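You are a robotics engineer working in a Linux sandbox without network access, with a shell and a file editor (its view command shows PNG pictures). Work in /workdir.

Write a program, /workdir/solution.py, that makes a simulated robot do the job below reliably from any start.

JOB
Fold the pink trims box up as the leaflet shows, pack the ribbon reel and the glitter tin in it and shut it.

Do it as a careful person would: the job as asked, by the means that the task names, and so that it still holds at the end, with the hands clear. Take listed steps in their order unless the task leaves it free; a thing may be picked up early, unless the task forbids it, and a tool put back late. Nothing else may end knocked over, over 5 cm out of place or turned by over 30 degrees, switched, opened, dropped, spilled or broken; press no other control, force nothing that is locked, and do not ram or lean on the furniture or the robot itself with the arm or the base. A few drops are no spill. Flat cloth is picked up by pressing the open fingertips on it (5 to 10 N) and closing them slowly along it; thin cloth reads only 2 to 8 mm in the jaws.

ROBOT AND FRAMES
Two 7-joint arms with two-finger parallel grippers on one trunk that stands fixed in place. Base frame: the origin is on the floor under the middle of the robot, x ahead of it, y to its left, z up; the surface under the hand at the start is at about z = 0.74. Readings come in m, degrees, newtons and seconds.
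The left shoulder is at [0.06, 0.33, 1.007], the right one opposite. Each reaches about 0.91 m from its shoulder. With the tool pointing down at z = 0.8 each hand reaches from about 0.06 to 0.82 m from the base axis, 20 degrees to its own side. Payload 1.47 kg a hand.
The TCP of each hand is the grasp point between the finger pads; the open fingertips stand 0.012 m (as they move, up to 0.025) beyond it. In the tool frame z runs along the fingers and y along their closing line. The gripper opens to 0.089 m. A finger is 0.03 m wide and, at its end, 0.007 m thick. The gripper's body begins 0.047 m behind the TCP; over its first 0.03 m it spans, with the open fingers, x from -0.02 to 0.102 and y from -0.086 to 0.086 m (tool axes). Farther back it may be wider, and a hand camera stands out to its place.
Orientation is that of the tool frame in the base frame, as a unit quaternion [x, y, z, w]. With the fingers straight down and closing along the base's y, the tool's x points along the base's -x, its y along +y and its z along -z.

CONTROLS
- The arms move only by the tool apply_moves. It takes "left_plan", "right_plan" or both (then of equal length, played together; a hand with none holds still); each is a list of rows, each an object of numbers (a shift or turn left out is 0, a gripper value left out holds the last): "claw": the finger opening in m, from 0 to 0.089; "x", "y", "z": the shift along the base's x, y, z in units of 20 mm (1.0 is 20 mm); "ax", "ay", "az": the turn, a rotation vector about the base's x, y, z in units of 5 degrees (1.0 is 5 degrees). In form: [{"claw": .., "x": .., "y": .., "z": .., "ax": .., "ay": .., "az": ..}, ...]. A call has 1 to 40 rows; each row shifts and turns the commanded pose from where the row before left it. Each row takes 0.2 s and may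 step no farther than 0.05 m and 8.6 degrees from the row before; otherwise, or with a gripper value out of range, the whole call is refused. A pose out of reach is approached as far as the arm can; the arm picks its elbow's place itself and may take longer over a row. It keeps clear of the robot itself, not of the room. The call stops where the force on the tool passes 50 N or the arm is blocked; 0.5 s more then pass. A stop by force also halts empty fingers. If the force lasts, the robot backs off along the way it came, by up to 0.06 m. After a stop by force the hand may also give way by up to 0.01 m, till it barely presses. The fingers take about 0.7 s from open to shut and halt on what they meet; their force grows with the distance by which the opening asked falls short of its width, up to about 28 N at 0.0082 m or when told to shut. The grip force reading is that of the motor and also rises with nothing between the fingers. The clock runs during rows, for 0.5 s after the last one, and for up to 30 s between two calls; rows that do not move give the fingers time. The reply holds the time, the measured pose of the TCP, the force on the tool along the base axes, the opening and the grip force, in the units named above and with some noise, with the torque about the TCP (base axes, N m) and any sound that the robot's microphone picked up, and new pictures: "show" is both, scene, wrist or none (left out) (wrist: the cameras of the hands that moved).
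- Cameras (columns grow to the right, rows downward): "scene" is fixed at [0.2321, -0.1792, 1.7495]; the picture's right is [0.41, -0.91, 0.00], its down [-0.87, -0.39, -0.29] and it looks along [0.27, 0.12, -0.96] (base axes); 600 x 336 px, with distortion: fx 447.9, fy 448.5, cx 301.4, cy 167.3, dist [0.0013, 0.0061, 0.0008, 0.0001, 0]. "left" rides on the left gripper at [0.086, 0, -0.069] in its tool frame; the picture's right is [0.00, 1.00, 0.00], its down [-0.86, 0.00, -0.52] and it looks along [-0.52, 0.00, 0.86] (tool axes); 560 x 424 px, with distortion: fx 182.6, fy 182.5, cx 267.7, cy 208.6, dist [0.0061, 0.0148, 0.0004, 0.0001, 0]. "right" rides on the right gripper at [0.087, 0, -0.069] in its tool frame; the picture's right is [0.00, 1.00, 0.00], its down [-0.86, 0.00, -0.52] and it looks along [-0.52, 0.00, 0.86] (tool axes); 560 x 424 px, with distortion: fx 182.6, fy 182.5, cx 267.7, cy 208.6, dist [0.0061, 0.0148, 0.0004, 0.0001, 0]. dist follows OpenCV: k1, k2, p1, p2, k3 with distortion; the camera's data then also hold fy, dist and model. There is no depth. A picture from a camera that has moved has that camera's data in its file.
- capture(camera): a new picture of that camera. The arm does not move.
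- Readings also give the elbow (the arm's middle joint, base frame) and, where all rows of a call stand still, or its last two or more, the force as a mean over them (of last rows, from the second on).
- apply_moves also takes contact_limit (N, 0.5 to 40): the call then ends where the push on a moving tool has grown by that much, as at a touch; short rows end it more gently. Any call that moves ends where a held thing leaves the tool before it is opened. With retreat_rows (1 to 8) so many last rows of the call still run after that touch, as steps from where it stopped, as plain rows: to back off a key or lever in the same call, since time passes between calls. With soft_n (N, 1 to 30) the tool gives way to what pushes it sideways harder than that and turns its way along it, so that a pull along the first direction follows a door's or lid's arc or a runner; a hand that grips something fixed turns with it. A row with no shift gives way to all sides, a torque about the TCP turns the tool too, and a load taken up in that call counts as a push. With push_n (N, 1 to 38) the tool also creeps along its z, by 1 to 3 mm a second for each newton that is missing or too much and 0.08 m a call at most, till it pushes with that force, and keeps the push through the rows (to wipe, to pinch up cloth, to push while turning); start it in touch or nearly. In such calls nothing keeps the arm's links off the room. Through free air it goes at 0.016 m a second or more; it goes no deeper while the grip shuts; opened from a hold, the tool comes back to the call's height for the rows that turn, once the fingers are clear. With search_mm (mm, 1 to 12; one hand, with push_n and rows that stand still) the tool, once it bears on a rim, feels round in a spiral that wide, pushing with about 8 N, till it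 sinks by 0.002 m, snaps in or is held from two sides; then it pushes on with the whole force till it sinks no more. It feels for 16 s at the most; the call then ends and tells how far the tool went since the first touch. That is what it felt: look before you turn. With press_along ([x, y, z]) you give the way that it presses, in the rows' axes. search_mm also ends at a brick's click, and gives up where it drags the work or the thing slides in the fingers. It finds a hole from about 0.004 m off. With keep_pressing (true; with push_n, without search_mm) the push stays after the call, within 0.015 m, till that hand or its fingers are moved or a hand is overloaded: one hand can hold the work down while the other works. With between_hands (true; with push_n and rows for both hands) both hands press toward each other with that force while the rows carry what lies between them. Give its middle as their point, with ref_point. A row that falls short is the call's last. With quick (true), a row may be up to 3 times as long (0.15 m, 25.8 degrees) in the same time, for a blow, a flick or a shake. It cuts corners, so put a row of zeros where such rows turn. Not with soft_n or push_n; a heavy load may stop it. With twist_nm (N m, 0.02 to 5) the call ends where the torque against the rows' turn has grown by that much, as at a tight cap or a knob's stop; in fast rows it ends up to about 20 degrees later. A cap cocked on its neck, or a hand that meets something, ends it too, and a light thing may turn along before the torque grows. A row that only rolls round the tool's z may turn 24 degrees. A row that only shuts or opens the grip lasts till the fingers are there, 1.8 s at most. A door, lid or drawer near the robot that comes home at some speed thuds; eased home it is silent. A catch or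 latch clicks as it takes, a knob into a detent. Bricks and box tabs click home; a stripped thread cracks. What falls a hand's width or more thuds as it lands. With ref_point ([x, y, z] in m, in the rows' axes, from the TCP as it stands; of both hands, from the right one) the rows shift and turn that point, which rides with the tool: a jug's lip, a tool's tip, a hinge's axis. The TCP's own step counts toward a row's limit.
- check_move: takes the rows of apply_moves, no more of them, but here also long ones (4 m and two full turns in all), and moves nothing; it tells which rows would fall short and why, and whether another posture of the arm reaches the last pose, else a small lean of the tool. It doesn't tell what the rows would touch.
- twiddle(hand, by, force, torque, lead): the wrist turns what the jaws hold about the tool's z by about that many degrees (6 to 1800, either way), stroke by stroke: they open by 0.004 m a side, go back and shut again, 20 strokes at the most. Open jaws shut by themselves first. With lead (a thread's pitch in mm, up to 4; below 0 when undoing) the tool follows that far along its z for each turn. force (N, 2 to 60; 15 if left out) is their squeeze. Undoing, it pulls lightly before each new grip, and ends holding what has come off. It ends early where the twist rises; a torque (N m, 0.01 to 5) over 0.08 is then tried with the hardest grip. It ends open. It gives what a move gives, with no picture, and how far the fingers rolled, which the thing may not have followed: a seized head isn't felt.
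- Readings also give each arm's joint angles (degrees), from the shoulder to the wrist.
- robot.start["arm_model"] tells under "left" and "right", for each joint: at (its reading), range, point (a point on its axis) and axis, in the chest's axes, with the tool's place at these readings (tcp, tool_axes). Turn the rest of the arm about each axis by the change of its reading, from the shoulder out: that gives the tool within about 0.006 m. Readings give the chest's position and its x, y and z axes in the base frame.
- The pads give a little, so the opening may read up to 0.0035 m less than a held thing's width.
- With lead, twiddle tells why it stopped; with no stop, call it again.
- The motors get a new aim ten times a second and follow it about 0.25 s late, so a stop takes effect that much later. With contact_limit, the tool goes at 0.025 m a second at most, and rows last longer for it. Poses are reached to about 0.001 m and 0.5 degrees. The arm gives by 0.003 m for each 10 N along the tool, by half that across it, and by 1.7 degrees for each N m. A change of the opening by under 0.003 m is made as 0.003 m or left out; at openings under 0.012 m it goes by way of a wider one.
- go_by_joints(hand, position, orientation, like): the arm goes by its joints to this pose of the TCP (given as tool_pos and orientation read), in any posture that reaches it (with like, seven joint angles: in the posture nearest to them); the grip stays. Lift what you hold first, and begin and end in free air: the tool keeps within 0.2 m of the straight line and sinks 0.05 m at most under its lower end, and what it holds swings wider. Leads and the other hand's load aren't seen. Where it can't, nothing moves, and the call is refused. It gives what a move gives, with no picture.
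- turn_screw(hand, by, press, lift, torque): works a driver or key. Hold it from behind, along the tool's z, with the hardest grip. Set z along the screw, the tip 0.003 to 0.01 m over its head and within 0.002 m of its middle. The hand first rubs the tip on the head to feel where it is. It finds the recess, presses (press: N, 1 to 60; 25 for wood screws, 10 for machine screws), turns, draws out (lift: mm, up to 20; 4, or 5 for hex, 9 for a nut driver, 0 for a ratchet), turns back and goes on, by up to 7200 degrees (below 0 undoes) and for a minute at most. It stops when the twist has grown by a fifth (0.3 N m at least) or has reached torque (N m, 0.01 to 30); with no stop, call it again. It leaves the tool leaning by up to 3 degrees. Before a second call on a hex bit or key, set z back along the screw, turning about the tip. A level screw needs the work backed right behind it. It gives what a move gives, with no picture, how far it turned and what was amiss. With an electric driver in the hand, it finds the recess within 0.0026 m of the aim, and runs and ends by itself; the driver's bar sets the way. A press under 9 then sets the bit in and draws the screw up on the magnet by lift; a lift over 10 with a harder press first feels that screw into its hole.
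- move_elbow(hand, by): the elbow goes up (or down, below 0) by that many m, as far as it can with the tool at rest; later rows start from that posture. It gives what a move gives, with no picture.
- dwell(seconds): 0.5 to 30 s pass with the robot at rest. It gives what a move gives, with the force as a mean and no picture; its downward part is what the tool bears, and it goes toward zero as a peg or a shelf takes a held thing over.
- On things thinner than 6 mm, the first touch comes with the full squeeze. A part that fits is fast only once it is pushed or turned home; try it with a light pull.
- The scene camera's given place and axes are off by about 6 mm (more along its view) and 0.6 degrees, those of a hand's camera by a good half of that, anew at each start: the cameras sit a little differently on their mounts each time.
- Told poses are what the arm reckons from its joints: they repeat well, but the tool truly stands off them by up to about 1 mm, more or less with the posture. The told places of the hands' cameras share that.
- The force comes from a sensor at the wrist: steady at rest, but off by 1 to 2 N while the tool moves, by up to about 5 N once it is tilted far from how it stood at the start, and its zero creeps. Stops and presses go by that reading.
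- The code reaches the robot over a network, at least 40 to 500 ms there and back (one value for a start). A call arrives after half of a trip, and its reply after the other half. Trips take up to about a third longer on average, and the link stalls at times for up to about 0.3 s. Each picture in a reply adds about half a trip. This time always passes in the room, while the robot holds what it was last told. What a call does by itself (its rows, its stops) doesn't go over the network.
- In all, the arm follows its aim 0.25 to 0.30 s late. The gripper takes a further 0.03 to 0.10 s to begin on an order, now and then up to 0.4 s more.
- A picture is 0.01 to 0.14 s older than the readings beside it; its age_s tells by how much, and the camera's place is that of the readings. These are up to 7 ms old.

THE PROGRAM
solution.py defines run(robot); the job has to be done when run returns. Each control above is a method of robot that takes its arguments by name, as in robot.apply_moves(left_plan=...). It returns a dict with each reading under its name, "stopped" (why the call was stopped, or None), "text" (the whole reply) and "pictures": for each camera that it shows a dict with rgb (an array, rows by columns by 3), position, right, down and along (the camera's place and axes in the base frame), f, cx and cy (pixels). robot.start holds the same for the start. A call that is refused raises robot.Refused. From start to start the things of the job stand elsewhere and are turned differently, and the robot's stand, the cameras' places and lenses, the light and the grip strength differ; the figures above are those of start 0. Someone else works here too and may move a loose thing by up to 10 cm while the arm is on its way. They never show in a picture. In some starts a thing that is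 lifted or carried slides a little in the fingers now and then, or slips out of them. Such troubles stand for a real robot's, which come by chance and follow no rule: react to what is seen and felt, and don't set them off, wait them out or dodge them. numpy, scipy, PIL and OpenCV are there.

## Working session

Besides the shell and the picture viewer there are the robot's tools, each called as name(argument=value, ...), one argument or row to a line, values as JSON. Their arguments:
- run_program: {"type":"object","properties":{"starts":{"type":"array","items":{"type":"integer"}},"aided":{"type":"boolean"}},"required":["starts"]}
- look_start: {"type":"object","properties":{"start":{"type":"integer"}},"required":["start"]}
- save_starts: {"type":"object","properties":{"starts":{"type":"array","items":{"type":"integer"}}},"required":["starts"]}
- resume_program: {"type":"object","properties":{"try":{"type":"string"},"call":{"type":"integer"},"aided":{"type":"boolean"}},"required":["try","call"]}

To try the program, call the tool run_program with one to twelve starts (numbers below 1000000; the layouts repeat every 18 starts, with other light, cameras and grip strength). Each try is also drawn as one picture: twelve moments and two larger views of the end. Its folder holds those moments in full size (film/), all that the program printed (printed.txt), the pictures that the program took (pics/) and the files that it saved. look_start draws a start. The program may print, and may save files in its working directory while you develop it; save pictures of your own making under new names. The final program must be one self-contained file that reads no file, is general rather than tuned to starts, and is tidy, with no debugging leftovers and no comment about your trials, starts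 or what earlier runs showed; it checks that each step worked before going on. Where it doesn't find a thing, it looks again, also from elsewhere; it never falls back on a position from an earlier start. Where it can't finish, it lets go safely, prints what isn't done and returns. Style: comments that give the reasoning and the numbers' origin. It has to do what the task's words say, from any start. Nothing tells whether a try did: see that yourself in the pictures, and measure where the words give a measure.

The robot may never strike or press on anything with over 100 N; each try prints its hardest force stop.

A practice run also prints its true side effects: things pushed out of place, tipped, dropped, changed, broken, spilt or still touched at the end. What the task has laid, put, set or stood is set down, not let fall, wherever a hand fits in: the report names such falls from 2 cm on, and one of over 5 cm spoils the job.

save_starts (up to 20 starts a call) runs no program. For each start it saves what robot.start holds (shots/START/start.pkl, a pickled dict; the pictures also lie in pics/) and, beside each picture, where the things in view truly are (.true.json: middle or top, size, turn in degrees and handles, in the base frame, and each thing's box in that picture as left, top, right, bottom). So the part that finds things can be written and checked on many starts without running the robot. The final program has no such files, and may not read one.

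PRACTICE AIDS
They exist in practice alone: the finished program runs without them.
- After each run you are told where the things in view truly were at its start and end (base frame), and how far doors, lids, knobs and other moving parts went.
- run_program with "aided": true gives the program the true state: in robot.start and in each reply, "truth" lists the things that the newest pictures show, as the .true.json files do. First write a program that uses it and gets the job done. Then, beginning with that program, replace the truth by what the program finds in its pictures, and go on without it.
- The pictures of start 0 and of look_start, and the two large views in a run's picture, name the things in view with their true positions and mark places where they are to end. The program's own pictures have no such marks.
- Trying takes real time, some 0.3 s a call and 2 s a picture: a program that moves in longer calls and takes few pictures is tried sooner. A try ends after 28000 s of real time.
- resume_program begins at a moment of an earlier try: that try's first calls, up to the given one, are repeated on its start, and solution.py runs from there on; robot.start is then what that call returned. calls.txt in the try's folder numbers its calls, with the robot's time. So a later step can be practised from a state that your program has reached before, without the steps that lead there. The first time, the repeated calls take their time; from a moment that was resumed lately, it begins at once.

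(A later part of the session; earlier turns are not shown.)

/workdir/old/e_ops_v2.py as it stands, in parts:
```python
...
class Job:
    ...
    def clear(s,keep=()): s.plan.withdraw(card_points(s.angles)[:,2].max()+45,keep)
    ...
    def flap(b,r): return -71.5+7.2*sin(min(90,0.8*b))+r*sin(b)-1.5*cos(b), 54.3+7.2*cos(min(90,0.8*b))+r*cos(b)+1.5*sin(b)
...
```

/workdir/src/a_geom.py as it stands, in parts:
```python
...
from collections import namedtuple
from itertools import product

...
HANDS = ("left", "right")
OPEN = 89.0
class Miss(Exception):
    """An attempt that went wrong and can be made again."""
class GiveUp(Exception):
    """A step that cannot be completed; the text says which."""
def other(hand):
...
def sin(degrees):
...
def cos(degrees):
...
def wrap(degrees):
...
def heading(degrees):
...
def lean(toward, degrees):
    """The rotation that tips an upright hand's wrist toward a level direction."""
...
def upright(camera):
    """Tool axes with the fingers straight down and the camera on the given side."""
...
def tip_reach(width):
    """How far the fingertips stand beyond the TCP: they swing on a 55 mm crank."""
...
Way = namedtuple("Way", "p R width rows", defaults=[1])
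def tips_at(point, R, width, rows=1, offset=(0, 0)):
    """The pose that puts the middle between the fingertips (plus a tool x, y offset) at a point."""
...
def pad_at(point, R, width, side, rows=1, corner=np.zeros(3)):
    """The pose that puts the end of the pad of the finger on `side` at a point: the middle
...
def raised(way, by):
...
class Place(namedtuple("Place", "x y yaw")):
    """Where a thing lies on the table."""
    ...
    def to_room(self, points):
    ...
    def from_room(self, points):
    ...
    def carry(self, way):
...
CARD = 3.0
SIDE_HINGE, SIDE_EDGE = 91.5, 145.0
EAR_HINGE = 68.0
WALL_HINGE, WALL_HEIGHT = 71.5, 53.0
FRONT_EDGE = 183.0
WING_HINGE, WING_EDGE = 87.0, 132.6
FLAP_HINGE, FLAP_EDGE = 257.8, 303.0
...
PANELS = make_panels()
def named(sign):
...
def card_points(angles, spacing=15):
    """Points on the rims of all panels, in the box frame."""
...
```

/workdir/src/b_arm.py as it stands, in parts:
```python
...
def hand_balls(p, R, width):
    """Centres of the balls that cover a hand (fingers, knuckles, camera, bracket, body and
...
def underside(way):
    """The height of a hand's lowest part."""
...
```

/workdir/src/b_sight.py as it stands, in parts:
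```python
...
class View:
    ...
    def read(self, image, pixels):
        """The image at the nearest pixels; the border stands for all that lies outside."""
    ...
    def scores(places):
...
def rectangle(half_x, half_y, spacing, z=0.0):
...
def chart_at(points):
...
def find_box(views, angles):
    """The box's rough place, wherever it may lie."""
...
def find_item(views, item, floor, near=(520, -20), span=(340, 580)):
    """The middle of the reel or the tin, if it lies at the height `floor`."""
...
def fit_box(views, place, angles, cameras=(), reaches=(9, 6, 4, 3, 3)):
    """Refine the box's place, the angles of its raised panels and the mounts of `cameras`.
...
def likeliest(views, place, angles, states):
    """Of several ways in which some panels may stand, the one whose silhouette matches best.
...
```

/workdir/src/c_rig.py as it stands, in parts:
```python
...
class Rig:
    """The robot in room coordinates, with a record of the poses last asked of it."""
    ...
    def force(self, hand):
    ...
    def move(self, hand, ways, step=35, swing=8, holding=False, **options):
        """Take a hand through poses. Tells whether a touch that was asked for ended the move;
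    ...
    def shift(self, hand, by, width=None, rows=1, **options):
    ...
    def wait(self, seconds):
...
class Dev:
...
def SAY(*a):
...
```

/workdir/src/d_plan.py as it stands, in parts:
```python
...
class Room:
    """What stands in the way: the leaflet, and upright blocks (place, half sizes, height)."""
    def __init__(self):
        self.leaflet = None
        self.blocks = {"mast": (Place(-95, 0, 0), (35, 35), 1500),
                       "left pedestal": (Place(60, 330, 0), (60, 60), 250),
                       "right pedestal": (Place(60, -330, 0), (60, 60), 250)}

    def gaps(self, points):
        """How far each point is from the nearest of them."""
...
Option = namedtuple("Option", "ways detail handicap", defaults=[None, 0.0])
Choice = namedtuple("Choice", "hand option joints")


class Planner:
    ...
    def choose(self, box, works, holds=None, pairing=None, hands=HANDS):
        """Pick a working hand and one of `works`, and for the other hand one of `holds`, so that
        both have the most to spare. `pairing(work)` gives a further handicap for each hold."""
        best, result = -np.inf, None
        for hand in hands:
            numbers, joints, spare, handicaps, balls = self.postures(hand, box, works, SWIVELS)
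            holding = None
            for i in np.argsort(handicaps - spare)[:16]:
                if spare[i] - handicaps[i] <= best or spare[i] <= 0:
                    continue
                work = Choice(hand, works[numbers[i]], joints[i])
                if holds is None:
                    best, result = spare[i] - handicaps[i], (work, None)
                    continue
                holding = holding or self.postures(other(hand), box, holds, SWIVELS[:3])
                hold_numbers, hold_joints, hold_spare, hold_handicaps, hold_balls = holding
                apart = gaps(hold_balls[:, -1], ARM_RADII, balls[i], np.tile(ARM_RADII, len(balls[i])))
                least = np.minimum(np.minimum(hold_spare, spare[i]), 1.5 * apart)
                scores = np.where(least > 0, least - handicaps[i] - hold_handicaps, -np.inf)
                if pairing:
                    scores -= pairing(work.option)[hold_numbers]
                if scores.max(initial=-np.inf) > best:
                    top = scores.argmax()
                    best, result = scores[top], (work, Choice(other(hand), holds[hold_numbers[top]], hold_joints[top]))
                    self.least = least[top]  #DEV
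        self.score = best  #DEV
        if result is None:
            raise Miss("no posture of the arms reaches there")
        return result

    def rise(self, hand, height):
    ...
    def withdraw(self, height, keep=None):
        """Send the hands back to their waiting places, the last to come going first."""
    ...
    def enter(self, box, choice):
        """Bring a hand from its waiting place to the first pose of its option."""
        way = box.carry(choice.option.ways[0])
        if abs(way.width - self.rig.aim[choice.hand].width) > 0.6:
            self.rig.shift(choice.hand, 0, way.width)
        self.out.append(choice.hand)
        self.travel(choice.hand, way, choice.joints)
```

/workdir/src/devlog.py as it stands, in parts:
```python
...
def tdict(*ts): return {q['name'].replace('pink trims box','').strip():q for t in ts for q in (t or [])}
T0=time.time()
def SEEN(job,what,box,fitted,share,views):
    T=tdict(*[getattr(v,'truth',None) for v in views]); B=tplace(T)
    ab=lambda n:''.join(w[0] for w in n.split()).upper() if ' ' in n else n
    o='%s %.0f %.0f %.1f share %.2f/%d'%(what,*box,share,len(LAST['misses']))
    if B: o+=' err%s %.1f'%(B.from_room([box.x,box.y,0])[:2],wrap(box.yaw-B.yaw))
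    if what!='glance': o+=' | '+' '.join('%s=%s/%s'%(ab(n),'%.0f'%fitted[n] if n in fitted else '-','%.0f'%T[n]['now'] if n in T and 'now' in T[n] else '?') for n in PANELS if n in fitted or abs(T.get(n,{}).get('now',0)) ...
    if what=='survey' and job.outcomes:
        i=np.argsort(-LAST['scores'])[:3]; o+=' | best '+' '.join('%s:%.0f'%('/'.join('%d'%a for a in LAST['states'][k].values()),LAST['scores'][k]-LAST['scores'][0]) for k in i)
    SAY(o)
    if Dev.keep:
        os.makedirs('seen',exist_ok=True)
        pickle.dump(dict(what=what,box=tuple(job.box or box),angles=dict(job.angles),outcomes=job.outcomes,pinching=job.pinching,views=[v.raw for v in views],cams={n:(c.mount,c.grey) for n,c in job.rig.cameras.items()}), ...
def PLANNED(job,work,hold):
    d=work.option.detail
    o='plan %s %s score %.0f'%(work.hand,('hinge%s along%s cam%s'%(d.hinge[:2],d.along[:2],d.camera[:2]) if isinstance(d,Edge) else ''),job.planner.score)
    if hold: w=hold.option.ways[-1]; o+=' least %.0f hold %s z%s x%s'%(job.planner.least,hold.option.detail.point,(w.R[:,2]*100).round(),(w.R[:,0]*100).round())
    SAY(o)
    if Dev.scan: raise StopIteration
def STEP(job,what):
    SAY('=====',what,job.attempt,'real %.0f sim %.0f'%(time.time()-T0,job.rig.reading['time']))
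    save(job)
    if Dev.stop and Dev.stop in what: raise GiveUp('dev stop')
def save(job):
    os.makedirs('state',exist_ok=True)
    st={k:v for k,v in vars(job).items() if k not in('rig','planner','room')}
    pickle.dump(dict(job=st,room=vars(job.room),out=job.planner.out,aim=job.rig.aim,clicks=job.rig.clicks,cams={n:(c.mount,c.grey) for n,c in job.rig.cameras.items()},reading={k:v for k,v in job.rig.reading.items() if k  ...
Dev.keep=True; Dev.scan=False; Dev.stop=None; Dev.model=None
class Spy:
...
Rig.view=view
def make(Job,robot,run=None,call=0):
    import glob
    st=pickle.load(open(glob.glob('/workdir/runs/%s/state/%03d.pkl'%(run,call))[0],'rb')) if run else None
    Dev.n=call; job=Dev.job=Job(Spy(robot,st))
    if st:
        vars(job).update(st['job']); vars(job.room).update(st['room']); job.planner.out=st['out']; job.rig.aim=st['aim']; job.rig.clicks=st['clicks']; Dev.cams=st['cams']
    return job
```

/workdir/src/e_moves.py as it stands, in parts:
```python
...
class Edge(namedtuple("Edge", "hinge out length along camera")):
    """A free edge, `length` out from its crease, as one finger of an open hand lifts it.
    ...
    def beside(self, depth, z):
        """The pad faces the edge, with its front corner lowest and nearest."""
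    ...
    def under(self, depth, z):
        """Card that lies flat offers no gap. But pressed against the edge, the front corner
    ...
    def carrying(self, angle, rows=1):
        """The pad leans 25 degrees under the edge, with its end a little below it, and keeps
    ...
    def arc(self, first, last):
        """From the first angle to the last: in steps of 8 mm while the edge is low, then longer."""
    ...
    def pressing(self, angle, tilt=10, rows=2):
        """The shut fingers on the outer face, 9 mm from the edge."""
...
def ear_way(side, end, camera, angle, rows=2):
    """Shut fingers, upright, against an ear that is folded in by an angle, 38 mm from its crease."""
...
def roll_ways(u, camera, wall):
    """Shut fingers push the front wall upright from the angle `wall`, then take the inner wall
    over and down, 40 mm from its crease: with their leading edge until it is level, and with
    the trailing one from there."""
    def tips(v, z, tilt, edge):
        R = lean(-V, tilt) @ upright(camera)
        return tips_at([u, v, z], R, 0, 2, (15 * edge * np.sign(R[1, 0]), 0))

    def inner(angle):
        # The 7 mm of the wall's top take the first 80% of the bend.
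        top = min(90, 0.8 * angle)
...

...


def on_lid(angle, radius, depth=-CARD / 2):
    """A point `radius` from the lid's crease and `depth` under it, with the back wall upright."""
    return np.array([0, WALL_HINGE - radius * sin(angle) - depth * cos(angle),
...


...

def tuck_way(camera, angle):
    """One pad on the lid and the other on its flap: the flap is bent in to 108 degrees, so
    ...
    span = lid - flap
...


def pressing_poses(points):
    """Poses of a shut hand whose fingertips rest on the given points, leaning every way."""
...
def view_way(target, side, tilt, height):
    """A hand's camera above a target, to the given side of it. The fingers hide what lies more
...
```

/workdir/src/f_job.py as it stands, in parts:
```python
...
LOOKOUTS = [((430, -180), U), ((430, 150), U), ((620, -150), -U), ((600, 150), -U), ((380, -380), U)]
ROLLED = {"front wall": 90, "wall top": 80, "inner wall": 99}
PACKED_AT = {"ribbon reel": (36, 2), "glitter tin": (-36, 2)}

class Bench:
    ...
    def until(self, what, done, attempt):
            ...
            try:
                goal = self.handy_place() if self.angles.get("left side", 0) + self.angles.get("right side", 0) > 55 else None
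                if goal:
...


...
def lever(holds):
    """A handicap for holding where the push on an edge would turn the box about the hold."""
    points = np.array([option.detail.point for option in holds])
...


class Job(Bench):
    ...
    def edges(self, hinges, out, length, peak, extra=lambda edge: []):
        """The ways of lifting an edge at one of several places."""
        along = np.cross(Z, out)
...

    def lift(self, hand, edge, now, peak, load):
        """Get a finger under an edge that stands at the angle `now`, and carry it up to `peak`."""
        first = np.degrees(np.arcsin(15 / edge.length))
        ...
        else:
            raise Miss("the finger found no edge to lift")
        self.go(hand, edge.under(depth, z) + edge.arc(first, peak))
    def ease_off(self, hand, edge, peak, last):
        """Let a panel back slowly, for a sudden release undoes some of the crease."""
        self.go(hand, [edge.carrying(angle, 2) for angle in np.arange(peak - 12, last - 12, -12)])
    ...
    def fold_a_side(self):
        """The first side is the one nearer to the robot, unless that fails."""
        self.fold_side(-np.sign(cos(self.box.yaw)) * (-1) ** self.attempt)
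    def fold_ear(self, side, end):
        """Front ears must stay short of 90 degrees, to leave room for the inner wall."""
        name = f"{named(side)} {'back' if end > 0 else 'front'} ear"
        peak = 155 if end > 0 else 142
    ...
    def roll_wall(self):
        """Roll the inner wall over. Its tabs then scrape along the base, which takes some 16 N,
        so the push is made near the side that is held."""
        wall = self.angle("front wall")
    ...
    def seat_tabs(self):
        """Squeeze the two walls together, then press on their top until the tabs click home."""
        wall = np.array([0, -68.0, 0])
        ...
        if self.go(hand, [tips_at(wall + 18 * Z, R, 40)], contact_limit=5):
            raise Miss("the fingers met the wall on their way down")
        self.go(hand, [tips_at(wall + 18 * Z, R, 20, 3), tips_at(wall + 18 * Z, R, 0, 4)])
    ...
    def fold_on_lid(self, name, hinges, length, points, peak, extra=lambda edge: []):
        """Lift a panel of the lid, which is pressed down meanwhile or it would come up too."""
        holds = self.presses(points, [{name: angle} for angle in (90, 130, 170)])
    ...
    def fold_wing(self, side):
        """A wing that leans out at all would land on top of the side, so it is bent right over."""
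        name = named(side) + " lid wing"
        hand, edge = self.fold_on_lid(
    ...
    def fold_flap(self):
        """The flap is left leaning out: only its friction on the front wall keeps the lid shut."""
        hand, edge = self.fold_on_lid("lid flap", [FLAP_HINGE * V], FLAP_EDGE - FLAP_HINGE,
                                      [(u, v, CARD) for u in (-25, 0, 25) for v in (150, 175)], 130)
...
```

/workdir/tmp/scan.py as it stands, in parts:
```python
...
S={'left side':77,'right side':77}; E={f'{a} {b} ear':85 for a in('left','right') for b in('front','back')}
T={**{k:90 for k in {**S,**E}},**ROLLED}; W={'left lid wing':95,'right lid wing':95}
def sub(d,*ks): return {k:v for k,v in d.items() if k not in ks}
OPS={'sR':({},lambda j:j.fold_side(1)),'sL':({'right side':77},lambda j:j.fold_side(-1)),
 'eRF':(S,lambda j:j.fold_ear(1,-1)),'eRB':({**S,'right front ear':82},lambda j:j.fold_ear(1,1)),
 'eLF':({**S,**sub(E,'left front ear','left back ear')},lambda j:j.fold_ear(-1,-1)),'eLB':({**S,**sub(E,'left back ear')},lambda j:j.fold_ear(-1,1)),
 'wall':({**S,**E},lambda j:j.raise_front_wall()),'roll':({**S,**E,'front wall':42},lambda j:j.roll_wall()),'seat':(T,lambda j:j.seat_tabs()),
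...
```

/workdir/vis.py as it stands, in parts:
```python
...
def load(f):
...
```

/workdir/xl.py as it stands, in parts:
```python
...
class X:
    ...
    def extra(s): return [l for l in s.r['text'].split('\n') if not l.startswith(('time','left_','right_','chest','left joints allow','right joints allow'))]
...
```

```bash
cd /workdir/src; python - <<'E'
import re
s=open('d_plan.py').read()
s=s.replace('''Choice = namedtuple("Choice", "hand option joints")
''','''Choice = namedtuple("Choice", "hand option joints")
Plan = namedtuple("Plan", "work hold spare")
''')
s=s.replace('''        self.leaflet = None
        self.blocks''','''        self.leaflet = None
        self.table_front = 0.0  # the table is known to reach so near to the robot
        self.blocks''')
s=s.replace("best, result = -np.inf, None","best, plan = -np.inf, Plan(None, None, 0)")
s=s.replace("best, result = spare[i] - handicaps[i], (work, None)","best, plan = spare[i] - handicaps[i], Plan(work, None, spare[i])")
s=s.replace('''                    best, result = scores[top], (work, Choice(other(hand), holds[hold_numbers[top]], hold_joints[top]))
                    self.least = least[top]  #DEV
''','''                    hold = Choice(other(hand), holds[hold_numbers[top]], hold_joints[top])
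                    best, plan = scores[top], Plan(work, hold, least[top])
''')
s=s.replace('''        if result is None:
            raise Miss("no posture of the arms reaches there")
        return result
''','''        return plan
''')
s=s.replace('''        best, plan = -np.inf, Plan(None, None, 0)
''','''        best, plan = -np.inf, Plan(None, None, 0)
        if holds is not None:
            # Card that juts out over the table's edge cannot be pressed on.
            holds = [hold for hold in holds if hold.detail.side
                     or box.to_room(hold.detail.point)[0] > self.room.table_front]
            if not holds:
                return plan
''')
s=s.replace('''        both have the most to spare. `pairing(work)` gives a further handicap for each hold."""''','''        both have the most to spare. `pairing(work, points)` gives a further handicap for
        holding at each of the points."""''')
s=s.replace("scores -= pairing(work.option)[hold_numbers]","scores -= pairing(work.option.detail, np.array([hold.detail.point for hold in holds]))[hold_numbers]")
s=s.replace('''        """Bring a hand from its waiting place to the first pose of its option."""
''','''        """Bring a hand from its waiting place to the first pose of its option."""
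        if choice is None:
            raise Miss("no posture of the arms reaches there")
''')
open('d_plan.py','w').write(s)

s=open('e_moves.py').read()
a=s.index('def on_lid'); b=s.index('def tuck_way')
s=s[:a]+'''def on_lid(angle, radius, depth=-CARD / 2, wall=90):
    """A point `radius` from the lid's crease and `depth` under it, with the back wall at `wall`."""
    slope = wall + angle
    return np.array([0, WALL_HINGE + WALL_HEIGHT * cos(wall) + radius * cos(slope) - depth * sin(slope),
                     CARD / 2 + WALL_HEIGHT * sin(wall) + radius * sin(slope) + depth * cos(slope)])


def lid_way(camera, angle, radius, tilt, width=OPEN, rows=2, wall=90):
    """The rear finger's pad on the outside of the lid, the hand leaning to the front."""
    return pad_at(on_lid(angle, radius, wall=wall), lean(-V, tilt) @ upright(camera), width, V, rows)


def swing_way(camera, wall, angle):
    """That pad near the edge of a lid that is still steep. The hand leans with the lid, so
    that the other finger stays off the flap."""
    return lid_way(camera, angle, 119, np.clip((wall + angle) / 2 - 55, -25, 10), wall=wall)


'''+s[b:]
open('e_moves.py','w').write(s)
s=open('a_geom.py').read()
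s=s.replace("WALL_HINGE, WALL_HEIGHT = 71.5, 53.0","WALL_HINGE, WALL_HEIGHT = 71.5, 53.3")
open('a_geom.py','w').write(s)
E
grep -n "WALL_HEIGHT" *.py
cat > f_bench.py <<'E'
from e_moves import *

# ---------------------------------------------------------------------------------------
# What all steps have in common: looking at the box, holding it, and moving it within reach.

ATTEMPTS = 5
DOWN = [0.0, 0.0, -1.0]
EASY = 18.0  # with less to spare than this, the box is first slid to a handier place
# Where the hands look from when a thing is not in the pictures so far.
LOOKOUTS = [((430, -180), U), ((430, 150), U), ((620, -150), -U), ((600, 150), -U), ((380, -380), U)]

# Where the box is held, and which side is pinched there (0: it is pressed down instead).
Hold = namedtuple("Hold", "point side")


class Bench:
    def __init__(self, robot):
        self.rig, self.room = Rig(robot), Room()
        self.planner = Planner(self.rig, self.room)
        self.box = self.board = None
        self.angles = {}  # of the panels that are off the table
        self.outcomes = []  # how the last attempt may have left them, the hoped-for way first
        self.views = []  # from the last survey
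        self.pinching = None  # the hand that has a side between its fingers, and that side
        self.carrying = None  # the hand that has the reel or the tin, and its width
        self.attempt = 0
        self.dice = np.random.default_rng(0)

    def angle(self, name):
        return self.angles.get(name, 0)

    def go(self, hand, ways, **options):
        return self.rig.move(hand, [self.box.carry(way) for way in ways], **options)

    def top(self):
        """A height at which a hand passes over the card."""
        return 55 + max(25, *(card_points({**self.angles, **state}, 60)[:, 2].max() for state in ({}, *self.outcomes)))

    def hover(self, way, top=None):
        return raised(way, max(0, (top or self.top()) - underside(way)))

    def let_go(self):
        """Put down what is carried, free the card and send both hands away."""
        if self.carrying:
            (hand, width), self.carrying = self.carrying, None
            pose = self.rig.pose(hand)
            if pose.width > width - 5:
                self.rig.shift(hand, (tip_reach(width) - pose.p[2]) * Z, contact_limit=3, holding=True)
                self.rig.shift(hand, 0, width + 12)
        if self.pinching:
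            hand = self.pinching[0]
            self.planner.withdraw(self.top(), keep=hand)
            self.rig.shift(hand, 0, 46, rows=4)
            self.pinching = None
        self.planner.withdraw(self.top())

    # -- looking

    def look_at(self, target, sides, height=300, hands=HANDS, slant=0):
        """A picture of a spot in the room from above, if possible from one of the given sides
        and with the hand leaning by `slant`."""
        height = max(height, self.top() + 110)
        options = [Option([view_way(np.array([*target[:2], 0]), heading(angle), tilt, height)], None,
                          0.4 * abs(tilt - slant) + 15 * (1 - max(heading(angle) @ side for side in sides)))
                   for angle, tilt in product(range(0, 360, 15), (0, 15, 30))]
        choice = self.planner.choose(Place(0, 0, 0), options, hands=hands).work
        self.planner.withdraw(self.top())
        self.planner.enter(Place(0, 0, 0), choice)
        return self.rig.view(choice.hand)

    def seek(self, what, find, least, views):
        """Find a thing in the views, or else in further ones taken from elsewhere."""
        place, score = find(views)
        for target, side in LOOKOUTS:
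            if score >= least:
                break
            SAY('seek', what, np.array(place), '%.2f' % score)  #DEV
            views = [*views[-2:], self.look_at(target, [side])]
            place, score = find(views)
        FOUND(what, place, score, views)  #DEV
        if score < least:
            raise GiveUp(f"the {what} is nowhere to be seen")
        return place

    def look_round(self):
        """Find everything. The flat blank, seen from several sides, also tells how the cameras
        sit on their mounts."""
        self.let_go()
        views = [self.rig.view("scene")]
        box = self.seek("box", lambda views: find_box(views, {}), 0.85, views)
        self.room.leaflet = self.seek("leaflet", find_leaflet, 0.55, views)
        for hand, angle in product(HANDS, (0, 120, 240)):
            views.append(self.look_at(box.to_room(60 * V), [heading(angle)], hands=[hand]))
        box = find_box(views[1:], {})[0]
        box, _, share = fit_box(views, box, {}, list(self.rig.cameras.values()), (16, 12, 9, 6, 4, 3, 3))
        SEEN(self, 'calib', box, {}, share, views)  #DEV
        if share < 0.85:
            for camera in self.rig.cameras.values():
                camera.mount = np.zeros(6)
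            raise Miss("the pictures of the blank do not agree")
        self.room.leaflet = self.seek("leaflet", find_leaflet, 0.55, views)
        self.board = self.seek("board", find_board, 0.7, views)
        self.look_at_board(max(item.height for item in ITEMS.values()))
        self.room.table_front = min(self.board.to_room(rectangle(*BOARD_HALF, 90))[:, 0].min(), box.x - 110)
        self.box = box

    def look_at_board(self, load):
        """Find the board again from straight above; the hands keep clear of `load` mm over it."""
        view = self.look_at(self.board, [U, -U], 260)
        self.board = self.seek("board", find_board, 0.7, [view])
        self.room.blocks["board"] = self.board, BOARD_HALF, BOARD_TOP + load
        return view

    def survey(self):
        """With the hands away, see where the box is and what the last attempt did to it."""
        for _ in range(3):
            self.let_go()
            views = [self.rig.view("scene"), self.look_at(self.box.to_room(50 * V), [self.box.R @ U, self.box.R @ -U])]
            angles = {**self.angles, **(self.outcomes or [{}])[0]}
            box = fit_box(views, self.box, angles)[0]
            if self.outcomes:
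                angles.update(likeliest(views, box, angles, self.outcomes))
            box, fitted, share = fit_box(views, box, angles)
            SEEN(self, 'survey', box, fitted, share, views)  #DEV
            if share > 0.7:
                self.box, self.angles, self.outcomes, self.views = box, angles, [], views
                return
            self.box = self.seek("box", lambda views: find_box(views, angles), 0.7, views)
        raise GiveUp("the box does not look as it should")

    def glance(self, hand):
        """From just above the work: is the box still there, and exactly where?"""
        angles = dict(self.angles)
        if self.pinching:
            angles[named(self.pinching[1]) + " side"] = 90
        views = [self.rig.view(hand)]
        box, fitted, share = fit_box(views, self.box, angles, reaches=(12, 9, 6, 4, 3))
        SEEN(self, 'glance', box, fitted, share, views)  #DEV
        if share < 0.55 or np.linalg.norm(self.box.from_room([box.x, box.y, 0])) > 15:
            raise Miss("the box is not where it was")
        self.box = box

    # -- holding

    def raised_card(self, sweeps):
        card = np.vstack([card_points({**self.angles, **state}, 12) for state in ({}, *sweeps)])
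        return card[card[:, 2] > 12]

    def presses(self, points, sweeps):
        """Ways of pressing on one of the points, clear of the card in the states `sweeps`."""
        poses, top = list(pressing_poses(np.array(points, float))), self.top()
        room = gaps(hand_balls(*zip(*(way[:3] for way, _, _ in poses))), HAND_RADII, self.raised_card(sweeps))
        return [Option([self.hover(way, top), way], Hold(point, 0), 0.12 * tilt + max(0, 20 - 2 * gap))
                for (way, point, tilt), gap in zip(poses, room) if gap > 0]

    def pinches(self, sides, spots, toward, tilts, sweeps=(), width=56):
        """Ways of pinching a side at one of the spots (v, z), the hand leaning along it."""
        options, top = [], self.top()
        for side in sides:
            card = self.raised_card([{**state, named(side) + " side": 90} for state in ({}, *sweeps)])
            # The fingers straddle their own wall, upright or still leaning outward.
            others = card[card[:, 0] * side < SIDE_HINGE - 14]
            for (v, z), tilt, camera in product(spots, tilts, (V, -V)):
                point, R = np.array([side * SIDE_HINGE, v, z]), lean(toward, tilt) @ upright(camera)
                wide, shut = tips_at(point + 3 * side * U, R, width), tips_at(point, R, 0, 3)
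                balls = hand_balls(*zip(wide[:3], shut[:3]))
                gap = min(gaps(balls[:, :FINGER_BALLS], HAND_RADII[:FINGER_BALLS] - 3, others).min(),
                          gaps(balls[:, FINGER_BALLS:], HAND_RADII[FINGER_BALLS:], card).min())
                if gap > -2:
                    options.append(Option([self.hover(wide, top), wide, shut], Hold(point, side),
                                          0.12 * abs(tilt) + max(0, 10 - 2 * gap)))
        return options

    def press(self, hand, pose, force):
        if self.go(hand, [raised(pose, 62)]) or self.go(hand, [raised(pose, 3)], contact_limit=5):
            raise Miss("the holding hand met something on its way down")
        free = self.rig.force(hand)
        press = dict(push_n=force, keep_pressing=True, press_along=DOWN)
        self.rig.shift(hand, 0, rows=4, **press)
        # A leaning hand also pushes sideways, which would use up the friction; it gives 1 mm for 2 N.
        self.rig.shift(hand, (self.rig.force(hand) - free) * [0.5, 0.5, 0], rows=3, **press)

    def pinch(self, hand, side, wide, shut):
        if self.go(hand, [raised(wide, 45)]) or self.go(hand, [wide], contact_limit=5):
            raise Miss("the holding hand met something on its way down")
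        self.pinching = hand, side
        # The fingertips reach farther as they close, so the hand backs off step by step.
        closing = [Way(wide.p + (shut.p - wide.p) * np.sqrt(part), wide.R, wide.width * (1 - part))
                   for part in (0.2, 0.4, 0.6, 0.75)]
        self.go(hand, [*closing, shut])
        if not 1.5 < self.rig.pose(hand).width < 7:
            raise Miss("the fingers did not get hold of the side")

    def plan(self, works, holds=None, pairing=None, movable=True):
        """Choose how to do a thing; if it is hard to reach, slide the box to a better place first.
        Later attempts add chance to the handicaps, so that they try other ways."""
        def shaken(options):
            return [option._replace(handicap=option.handicap + self.dice.uniform(0, 8 * self.attempt))
                    for option in options]

        top = self.top()
        works = shaken([option._replace(ways=[self.hover(option.ways[0], top), *option.ways]) for option in works])
        holds = holds and shaken(holds)
        plan = self.planner.choose(self.box, works, holds, pairing)
        if movable and plan.spare < EASY and self.raised_sides():
            best, way_there = plan.spare + 8, None
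            for route in self.routes():
                spare = self.planner.choose(route[-1], works, holds, pairing).spare
                SAY('  place', np.array(route[-1]), 'spare %.0f, here %.0f' % (spare, plan.spare))  #DEV
                if spare > best:
                    best, way_there = spare, route
                if best > EASY + 8:
                    break
            if way_there:
                self.drag(way_there)
                plan = self.planner.choose(self.box, works, holds, pairing)
        PLANNED(self, plan)  #DEV
        return plan

    def set_up(self, works, holds=None, pairing=None, press=22, movable=True):
        """Take hold of the box, and bring the working hand over the start of its path."""
        work, hold, _ = self.plan(works, holds, pairing, movable)
        self.planner.withdraw(self.top())
        if hold:
            self.planner.enter(self.box, hold)
            self.glance(hold.hand)
            if hold.option.detail.side:
                self.pinch(hold.hand, hold.option.detail.side, *hold.option.ways[1:])
            else:
                self.press(hold.hand, hold.option.ways[1], press)
        self.planner.enter(self.box, work)
        self.glance(work.hand)
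        self.go(work.hand, work.option.ways[:1])
        return work.hand, work.option.detail

    # -- moving the box

    def raised_sides(self):
        return [side for side in (1, -1) if self.angle(named(side) + " side") > 55]

    def clearances(self, places):
        """For rows of x, y and yaw: the gap between the card and the other things."""
        x, y, yaw = np.transpose(places)[:, :, None]
        u, v, z = card_points(self.angles, 30).T
        spots = np.dstack([x + cos(yaw) * u - sin(yaw) * v, y + sin(yaw) * u + cos(yaw) * v, z + 0 * x])
        return self.room.gaps(spots).min(1)

    def routes(self):
        """Clear routes to some different places for the box, the handiest first. By the arms'
        model, all steps are easy with the box square to the robot, 450 mm ahead, its lid 160 mm
        to the right or 80 mm to the left, and 225 mm or more before the leaflet."""
        square = self.box.yaw - wrap(2 * self.box.yaw) / 2
        places = np.array(list(product(np.arange(self.room.table_front + 110, 660, 15), range(-360, 120, 15),
                                       square + np.array([0, -20, 20, -40, 40]))))
        places = places[self.clearances(places) > 15]
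        x, y, yaw = places.T
        cramping = np.maximum(0, 225 + self.room.leaflet.from_room(places * [1, 1, 0])[:, 0])
        costs = np.abs(x - 450) + np.abs(y + 40 + 70 * cos(square)) + 2 * np.abs(yaw - square) + 2 * cramping
        parts = np.linspace(0, 1, 7)[1:, None]
        start = np.array(self.box)
        least = min(8, self.clearances([start])[0])
        for _ in range(14):
            if not np.isfinite(costs).any():
                return
            goal = places[costs.argmin()]
            costs[np.linalg.norm((places - goal) * [1, 1, 2.4], axis=1) < 45] = np.inf
            for bulge in product((0, -20, 20, -45), (0, -25, 25, -55)):
                route = start + (goal - start) * parts + 4 * parts * (1 - parts) * [*bulge, 0]
                if self.clearances(route).min() >= least:
                    yield [Place(*place) for place in route]
                    break

    def drag(self, route):
        """Take the box by a raised side and slide it along a route."""
        def along(way):
            return [Way(self.box.from_room(place.to_room(way.p)), self.box.R.T @ place.R @ way.R, way.width)
                    for place in route]

        pinches = self.pinches(self.raised_sides(), [(0, 28)], V, (0, -20, 20), width=46)
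        hand, (side, wide, shut) = self.set_up([
            Option([wide, shut, *along(shut)[1::2], along(above)[-1]], (hold.side, wide, shut), handicap)
            for (above, wide, shut), hold, handicap in pinches], movable=False)
        self.pinch(hand, side, wide, shut)
        self.go(hand, along(raised(shut, 0.5)), step=15, swing=2)
        self.box = route[-1]
        self.survey()

    def until(self, what, done, attempt):
        """Make attempts at a step until it is seen to be done."""
        for self.attempt in range(ATTEMPTS):
            if done():
                return
            STEP(self, what)  #DEV
            for action in (attempt, self.survey):
                try:
                    action()
                except Miss as miss:
                    print(f"While trying to {what}: {miss}.")
                    SAY('MISS', miss)  #DEV
                if attempt == self.look_round:
                    break
        if not done():
            raise GiveUp(f"{ATTEMPTS} attempts to {what} failed")

#DEV
from devlog import *
E
cat > g_job.py <<'E'
from f_bench import *

# ---------------------------------------------------------------------------------------
# The leaflet's steps. A crease springs back by about half of the most that it was bent; by
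# 42% if it is kept there for 5 s, and by 40% after 20 s. So panels are bent too far and kept so.

ROLLED = {"front wall": 90, "wall top": 80, "inner wall": 99,
          "left side": 90, "right side": 90, "left front ear": 90, "right front ear": 90}
SHUT = {"back wall": 88, "lid": 90, "lid flap": 90, "left lid wing": 90, "right lid wing": 90,
        "left back ear": 90, "right back ear": 90}
PACKED_AT = {"ribbon reel": (36, 2), "glitter tin": (-36, 2)}


def lever(edge, points):
    """A handicap for holding where the push on an edge would turn the box about the hold."""
    return 0.1 * np.abs(np.cross(points - edge.hinge, edge.out)[:, 2])


def edge_options(hinges, out, length, peak, extra=lambda edge: []):
    """The ways of lifting an edge at one of several places."""
    along = np.cross(Z, out)
    edges = [Edge(np.array(hinge), out, length, a * along, c * along)
             for hinge, a, c in product(hinges, (1, -1), (1, -1))]
    return [Option([edge.beside(-5, 0), *edge.under(5, 0)[:2],
                    *map(edge.carrying, np.linspace(30, peak, 3)), *extra(edge)], edge) for edge in edges]


class Job(Bench):
    def expect(self, name, hoped):
        self.outcomes = [{name: angle} for angle in sorted({hoped, *range(0, 121, 10)}, key=lambda a: abs(a - hoped))]

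    def lift(self, hand, edge, now, peak, load):
        """Get a finger under an edge that stands at the angle `now`, and carry it up to `peak`."""
        first = np.degrees(np.arcsin(15 / edge.length))
        if now > first:
            start = edge.carrying(now)
            start = start._replace(p=start.p + 20 * edge.out)
            self.go(hand, [self.hover(start), start, *edge.arc(now, peak)])
            return
        # The arm's reckoning is good to 1 mm, a third of the card, so the table is felt for.
        self.go(hand, [edge.beside(-8, 8)])
        free = self.rig.force(hand)
        for z in (0.6, -0.1, -0.8, -1.5):
            self.go(hand, [edge.beside(-6, z)])
            touch = (self.rig.force(hand) - free)[2]
            if touch > 0.8:
                z += (touch - 0.5) / 3.3  # the arm gives 1 mm for 3.3 N along the tool
                break
        else:
            z = -0.5  # this edge lies beyond the table's
        depth = 1.5 + load / 1.6  # and 1 mm for 1.6 N across it
        for _ in range(4):
            self.go(hand, [edge.beside(depth, z)])
            push = (self.rig.force(hand) - free) @ self.box.R @ edge.out
            if push > load - 1.2:
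                break
            depth += (load - push) / 1.6
        else:
            raise Miss("the finger found no edge to lift")
        self.go(hand, edge.under(depth, z) + edge.arc(first, peak))

    def ease_off(self, hand, edge, peak, last):
        """Let a panel back slowly, for a sudden release undoes some of the crease."""
        self.go(hand, [edge.carrying(angle, 2) for angle in np.arange(peak - 12, last - 12, -12)])

    def fold_side(self, side):
        name, out = named(side) + " side", side * U
        holds = self.presses([(-side * u, v, CARD) for u in (0, 30) for v in (-40, 0, 40)], [{name: 90}, {name: 130}])
        hinges = [SIDE_HINGE * out + v * V for v in (-25, 25)]
        hand, edge = self.set_up(edge_options(hinges, out, SIDE_EDGE - SIDE_HINGE, 130), holds, lever)
        self.expect(name, 77)
        self.lift(hand, edge, self.angle(name), 130, 5.5)  # beyond 135 degrees the ears jam
        self.rig.wait(12)
        self.ease_off(hand, edge, 130, 60)

    def fold_a_side(self):
        """The first side is the one nearer to the robot, unless that fails."""
        self.fold_side(-np.sign(cos(self.box.yaw)) * (-1) ** self.attempt)

    def fold_ear(self, side, end):
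        """Front ears must stay short of 90 degrees, to leave room for the inner wall."""
        name = f"{named(side)} {'back' if end > 0 else 'front'} ear"
        peak = 155 if end > 0 else 142
        holds = self.pinches([side], [(-end * v, 28) for v in (15, 30)], -end * V, (20, 32, 44))
        hand, camera = self.set_up([Option([ear_way(side, end, heading(a), angle) for angle in (-25, 60, peak)], heading(a))
                                    for a in range(0, 360, 45)], holds)
        self.expect(name, round(0.57 * peak))
        self.go(hand, [ear_way(side, end, camera, angle) for angle in np.linspace(-25, peak, 11)])
        self.rig.wait(4)
        self.go(hand, [ear_way(side, end, camera, angle) for angle in np.linspace(peak - 15, 60, 6)])

    def raise_front_wall(self):
        holds = self.pinches((1, -1), [(0, 26), (18, 26)], V, (20, 32, 44), [{"front wall": 90}])
        hinges = [u * U - WALL_HINGE * V for u in (-15, 15)]
        hand, edge = self.set_up(edge_options(hinges, -V, FRONT_EDGE - WALL_HINGE, 90), holds, lever)
        self.expect("front wall", 42)
        self.lift(hand, edge, self.angle("front wall"), 90, 4)
        self.ease_off(hand, edge, 90, 30)

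    def roll_wall(self):
        """Roll the inner wall over. Its tabs then scrape along the base, which takes some 16 N,
        so the push is made near the side that is held."""
        wall = self.angle("front wall")
        holds = self.pinches((1, -1), [(0, 26), (18, 26)], V, (20, 32, 44), [{"front wall": 90}])
        works = [Option(roll_ways(u, camera, wall)[::3], (u, camera))
                 for u, camera in product((-40, -20, 0, 20, 40), (V, -V))]
        hand, (u, camera) = self.set_up(works, holds, lambda work, points: 0.3 * np.abs(points[:, 0] - work[0]))
        self.outcomes = [ROLLED] + [{"front wall": a, "wall top": b, "inner wall": c} for a in (30, 45, 60, 75)
                                    for b, c in ((0, 0), (30, 10), (55, 35))]
        ways = roll_ways(u, camera, wall)
        self.go(hand, ways[:1])
        free = self.rig.force(hand)
        for way in ways[1:]:
            self.go(hand, [way], show="wrist")  #DEVSHOW
        for _ in range(9):
            self.rig.shift(hand, self.box.R @ [0, -3, 0.4], rows=2, show="wrist")
            if (self.rig.force(hand) - free) @ self.box.R @ V > 19:
                break
        self.rig.shift(hand, self.box.R @ [0, 25, 0], rows=4, show="wrist")

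    def seat_tabs(self):
        """Squeeze the two walls together, then press on their top until the tabs click home."""
        wall = np.array([0, -68.0, 0])
        hand, R = self.set_up([Option([tips_at(wall + 18 * Z, upright(camera), 40)], upright(camera))
                               for camera in (U, -U)])
        if self.go(hand, [tips_at(wall + 18 * Z, R, 40)], contact_limit=5):
            raise Miss("the fingers met the wall on their way down")
        self.go(hand, [tips_at(wall + 18 * Z, R, 20, 3), tips_at(wall + 18 * Z, R, 0, 4)])
        self.go(hand, [tips_at(wall + 18 * Z, R, 30, 4), tips_at(wall + 80 * Z, R, 30), tips_at(wall + 80 * Z, R, 0, 4),
                       tips_at(wall + 2 * V + 62 * Z, R, 0)])
        self.go(hand, [tips_at(wall + 2 * V + 42 * Z, R, 0)], contact_limit=14, show="wrist")

    def fold_on_lid(self, name, hinges, length, points, peak, extra=lambda edge: []):
        """Lift a panel of the lid, which is pressed down meanwhile or it would come up too."""
        holds = self.presses(points, [{name: angle} for angle in (90, 130, 170)])
        hand, edge = self.set_up(edge_options(hinges, PANELS[name].out, length, peak, extra), holds, lever, 25)
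        self.expect(name, 77)
        self.lift(hand, edge, self.angle(name), peak, 6.5)
        return hand, edge

    def fold_wing(self, side):
        """A wing that leans out at all would land on top of the side, so it is bent right over."""
        name = named(side) + " lid wing"
        hand, edge = self.fold_on_lid(
            name, [side * WING_HINGE * U + 208 * V], WING_EDGE - WING_HINGE,
            [(-side * u, v, CARD) for u in (15, 40) for v in (160, 190, 220)], 120, lambda edge: [edge.pressing(174, 5)])
        self.expect(name, 95)
        self.ease_off(hand, edge, 120, 50)
        outside = edge.pressing(35, 15)
        outside = outside._replace(p=outside.p + 14 * edge.out)
        self.go(hand, [raised(edge.carrying(45), 45), raised(outside, 50)._replace(rows=5), outside])
        self.go(hand, [*(edge.pressing(angle, 15) for angle in (60, 85, 110, 135)), edge.pressing(148),
                       edge.pressing(161, 5), edge.pressing(174, 5), raised(edge.pressing(174, 5), -3)])
        self.rig.wait(2.5)
        self.go(hand, [edge.pressing(angle) for angle in (150, 130, 110, 95, 80, 65)])

    def fold_flap(self):
        """The flap is left leaning out: only its friction on the front wall keeps the lid shut."""
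        hand, edge = self.fold_on_lid("lid flap", [FLAP_HINGE * V], FLAP_EDGE - FLAP_HINGE,
                                      [(u, v, CARD) for u in (-25, 0, 25) for v in (150, 175)], 130)
        self.rig.wait(10)
        self.ease_off(hand, edge, 130, 60)

    # -- packing

    def packed(self, name):
        """Whether the last survey shows the thing inside the box."""
        spot, score = find_item(self.views[1:], ITEMS[name], CARD, self.box[:2], (110, 110))
        FOUND(name + ' in box', spot, score, self.views[1:])  #DEV
        return score > 0.4 and (np.abs(self.box.from_room([spot.x, spot.y, 0])[:2]) < [75, 55]).all()

    def floor_at(self, spot):
        """The height of what a thing lies on at a spot."""
        if (np.abs(self.board.from_room([spot.x, spot.y, 0])[:2]) < np.add(BOARD_HALF, 20)).all():
            return BOARD_TOP
        return CARD if chart_at(self.box.from_room([spot.x, spot.y, 0])) else 0

    def pack(self, name):
        item = ITEMS[name]
        spot = self.seek(name, lambda views: find_item(views[-1:], item, BOARD_TOP), 0.5, [self.look_at_board(0)])
        floor = self.floor_at(spot)

        def gripping(point, R, width):
            """The fingertips come to 3 mm above the thing's foot as they close on it."""
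            return tips_at(point + 3 * Z, R, item.width)._replace(width=width)

        wide, tight, loose = item.width + 24, item.width - 9, item.width + 12
        source, goal = self.box.from_room([spot.x, spot.y, floor]), np.array([*PACKED_AT[name], CARD])
        # In the box there is most room for fingers that close from front to back.
        work = self.plan([Option([gripping(source, R, wide), self.hover(gripping(goal, R, tight)), gripping(goal, R, loose)],
                                 R, 8 * abs(R[1, 0])) for R in map(upright, map(heading, range(0, 360, 45)))],
                         movable=False).work
        self.planner.withdraw(self.top())
        self.planner.enter(self.box, work)
        hand, R = work.hand, work.option.detail
        views = [self.rig.view(hand)]
        spot, score = find_item(views, item, floor, spot[:2], (40, 40))
        FOUND(name, spot, score, views)  #DEV
        if score < 0.5:
            raise Miss(f"the {name} is not where it was")
        source = self.box.from_room([spot.x, spot.y, floor])
        self.go(hand, [raised(gripping(source, R, wide), 30)])
        if self.go(hand, [gripping(source, R, wide)], contact_limit=5):
            raise Miss("the fingers met something on their way down")
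        self.carrying = hand, item.width
        self.rig.shift(hand, 0, tight)
        if abs(self.rig.pose(hand).width - item.width) > 5:
            self.rig.shift(hand, 0, wide)
            self.carrying = None
            raise Miss(f"the fingers did not close on the {name}")
        over = 22 + WALL_HEIGHT  # the walls' top is 3 mm higher, and the thing may slide in the grip
        self.go(hand, [raised(gripping(point, R, tight), over - point[2]) for point in (source, goal)], holding=True)
        self.glance(hand)
        self.go(hand, [raised(gripping(goal, R, tight), by) for by in (over - CARD, 16)], holding=True)

    # -- shutting

    def lid_slope(self):
        return self.angle("back wall") + self.angle("lid")

    def expect_lid(self):
        self.outcomes = [SHUT, *({**SHUT, "back wall": wall, "lid": lid} for wall, lid in ((85, 84), (82, 80))),
                         *({"back wall": wall, "lid": lid, "lid flap": 77}
                           for wall, lid in [(0, 0), *product(range(12, 80, 12), (0, 18, 36, 54))])]

    def tuck_lid(self):
        """Swing the lid over and tuck its flap in behind the front wall."""
        wall, lid = self.angle("back wall"), self.angle("lid")
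        holds = self.pinches((1, -1), [(-18, 32)], -V, (44,), [{"back wall": 90, "lid": a} for a in (0, 25, 40)], 36)
        works = edge_options([WALL_HINGE * V], V, FLAP_HINGE + CARD / 2 - WALL_HINGE, 90,
                             lambda edge: [swing_way(edge.camera, 90, angle) for angle in (30, 50)])
        hand, edge = self.set_up(works, holds)
        camera, holder = edge.camera, other(hand)
        self.expect_lid()
        if wall:
            ways = [swing_way(camera, angle, lid) for angle in np.linspace(wall, 90, 5)]
            start = ways[0]._replace(p=ways[0].p + 35 * V)
            self.go(hand, [self.hover(start), start, *ways])
        else:
            self.lift(hand, edge, 0, 90, 4)
        self.go(hand, [swing_way(camera, 90, angle) for angle in (15, 30, 40, 50) if angle > lid - 5], show="wrist")

        # From here on the holding hand would be in the lid's way.
        self.rig.shift(holder, 0, 24)
        self.pinching = None
        self.rig.shift(holder, -70 * self.rig.pose(holder).R[:, 2])
        self.rig.shift(holder, self.box.R @ [0, -120, 40])
        self.planner.withdraw(100, keep=hand)
        views = [self.rig.view("scene"), self.rig.view(hand)]
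        box, fitted, share = fit_box(views, self.box, {**self.angles, "back wall": 90, "lid": 50})
        SEEN(self, 'lid', box, fitted, share, views)  #DEV
        self.box = box

        self.go(hand, [lid_way(camera, 58, 102, 10), *(lid_way(camera, 64, 102, 15, width, 1) for width in (80, 70, 60, 50))], show="wrist")
        self.go(hand, [tuck_way(camera, angle) for angle in (64, 70, 75)], show="wrist")
        self.go(hand, [lid_way(camera, 76, 102, 12, width, 1) for width in (45, 55, 65, 75, OPEN)], show="wrist")
        return hand, camera

    def shut_lid(self):
        """The box has no catch. The lid stays down only if it is kept there until its two
        creases have lost most of their spring, which takes about a minute."""
        if self.lid_slope() < 160:
            hand, camera = self.tuck_lid()
        else:
            hand, camera = self.set_up([Option([lid_way(camera, angle, 112, 25) for angle in (66, 92)], camera)
                                        for camera in (U, -U)], movable=False)
            self.expect_lid()
            self.go(hand, [lid_way(camera, angle, 112, 25) for angle in (66, 73)])
        self.go(hand, [lid_way(camera, angle, 112, 25) for angle in (80, 84, 87, 90, 93)], show="wrist")
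        self.rig.wait(75)
        self.go(hand, [lid_way(camera, angle, 112, 25, rows=6) for angle in range(90, 79, -2)], show="wrist")

    def steps(self):
        """The steps in the leaflet's order: what each is, how to see that it is done, how to do it."""
        def up(name, least):
            return lambda: self.angle(name) >= least

        sides = [(side, named(side)) for side in (1, -1)]
        steps = [("find the box", lambda: self.box, self.look_round),
                 ("fold up a side", self.raised_sides, self.fold_a_side)]
        steps += [(f"fold up the {word} side", up(f"{word} side", 60), partial(self.fold_side, side))
                  for side, word in sides]
        steps += [(f"fold in the {word} {which} ear", up(f"{word} {which} ear", 60), partial(self.fold_ear, side, end))
                  for (side, word), (end, which) in product(sides, ((-1, "front"), (1, "back")))]
        steps += [("raise the front wall", up("front wall", 25), self.raise_front_wall),
                  ("roll the inner wall over", up("inner wall", 90), self.roll_wall),
                  ("press the tabs into their slots", lambda: self.rig.clicks >= 2, self.seat_tabs)]
        steps += [(f"fold up the {word} lid wing", up(f"{word} lid wing", 85), partial(self.fold_wing, side))
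                  for side, word in sides]
        steps += [("fold up the lid flap", up("lid flap", 60), self.fold_flap)]
        steps += [(f"pack the {name}", partial(self.packed, name), partial(self.pack, name)) for name in ITEMS]
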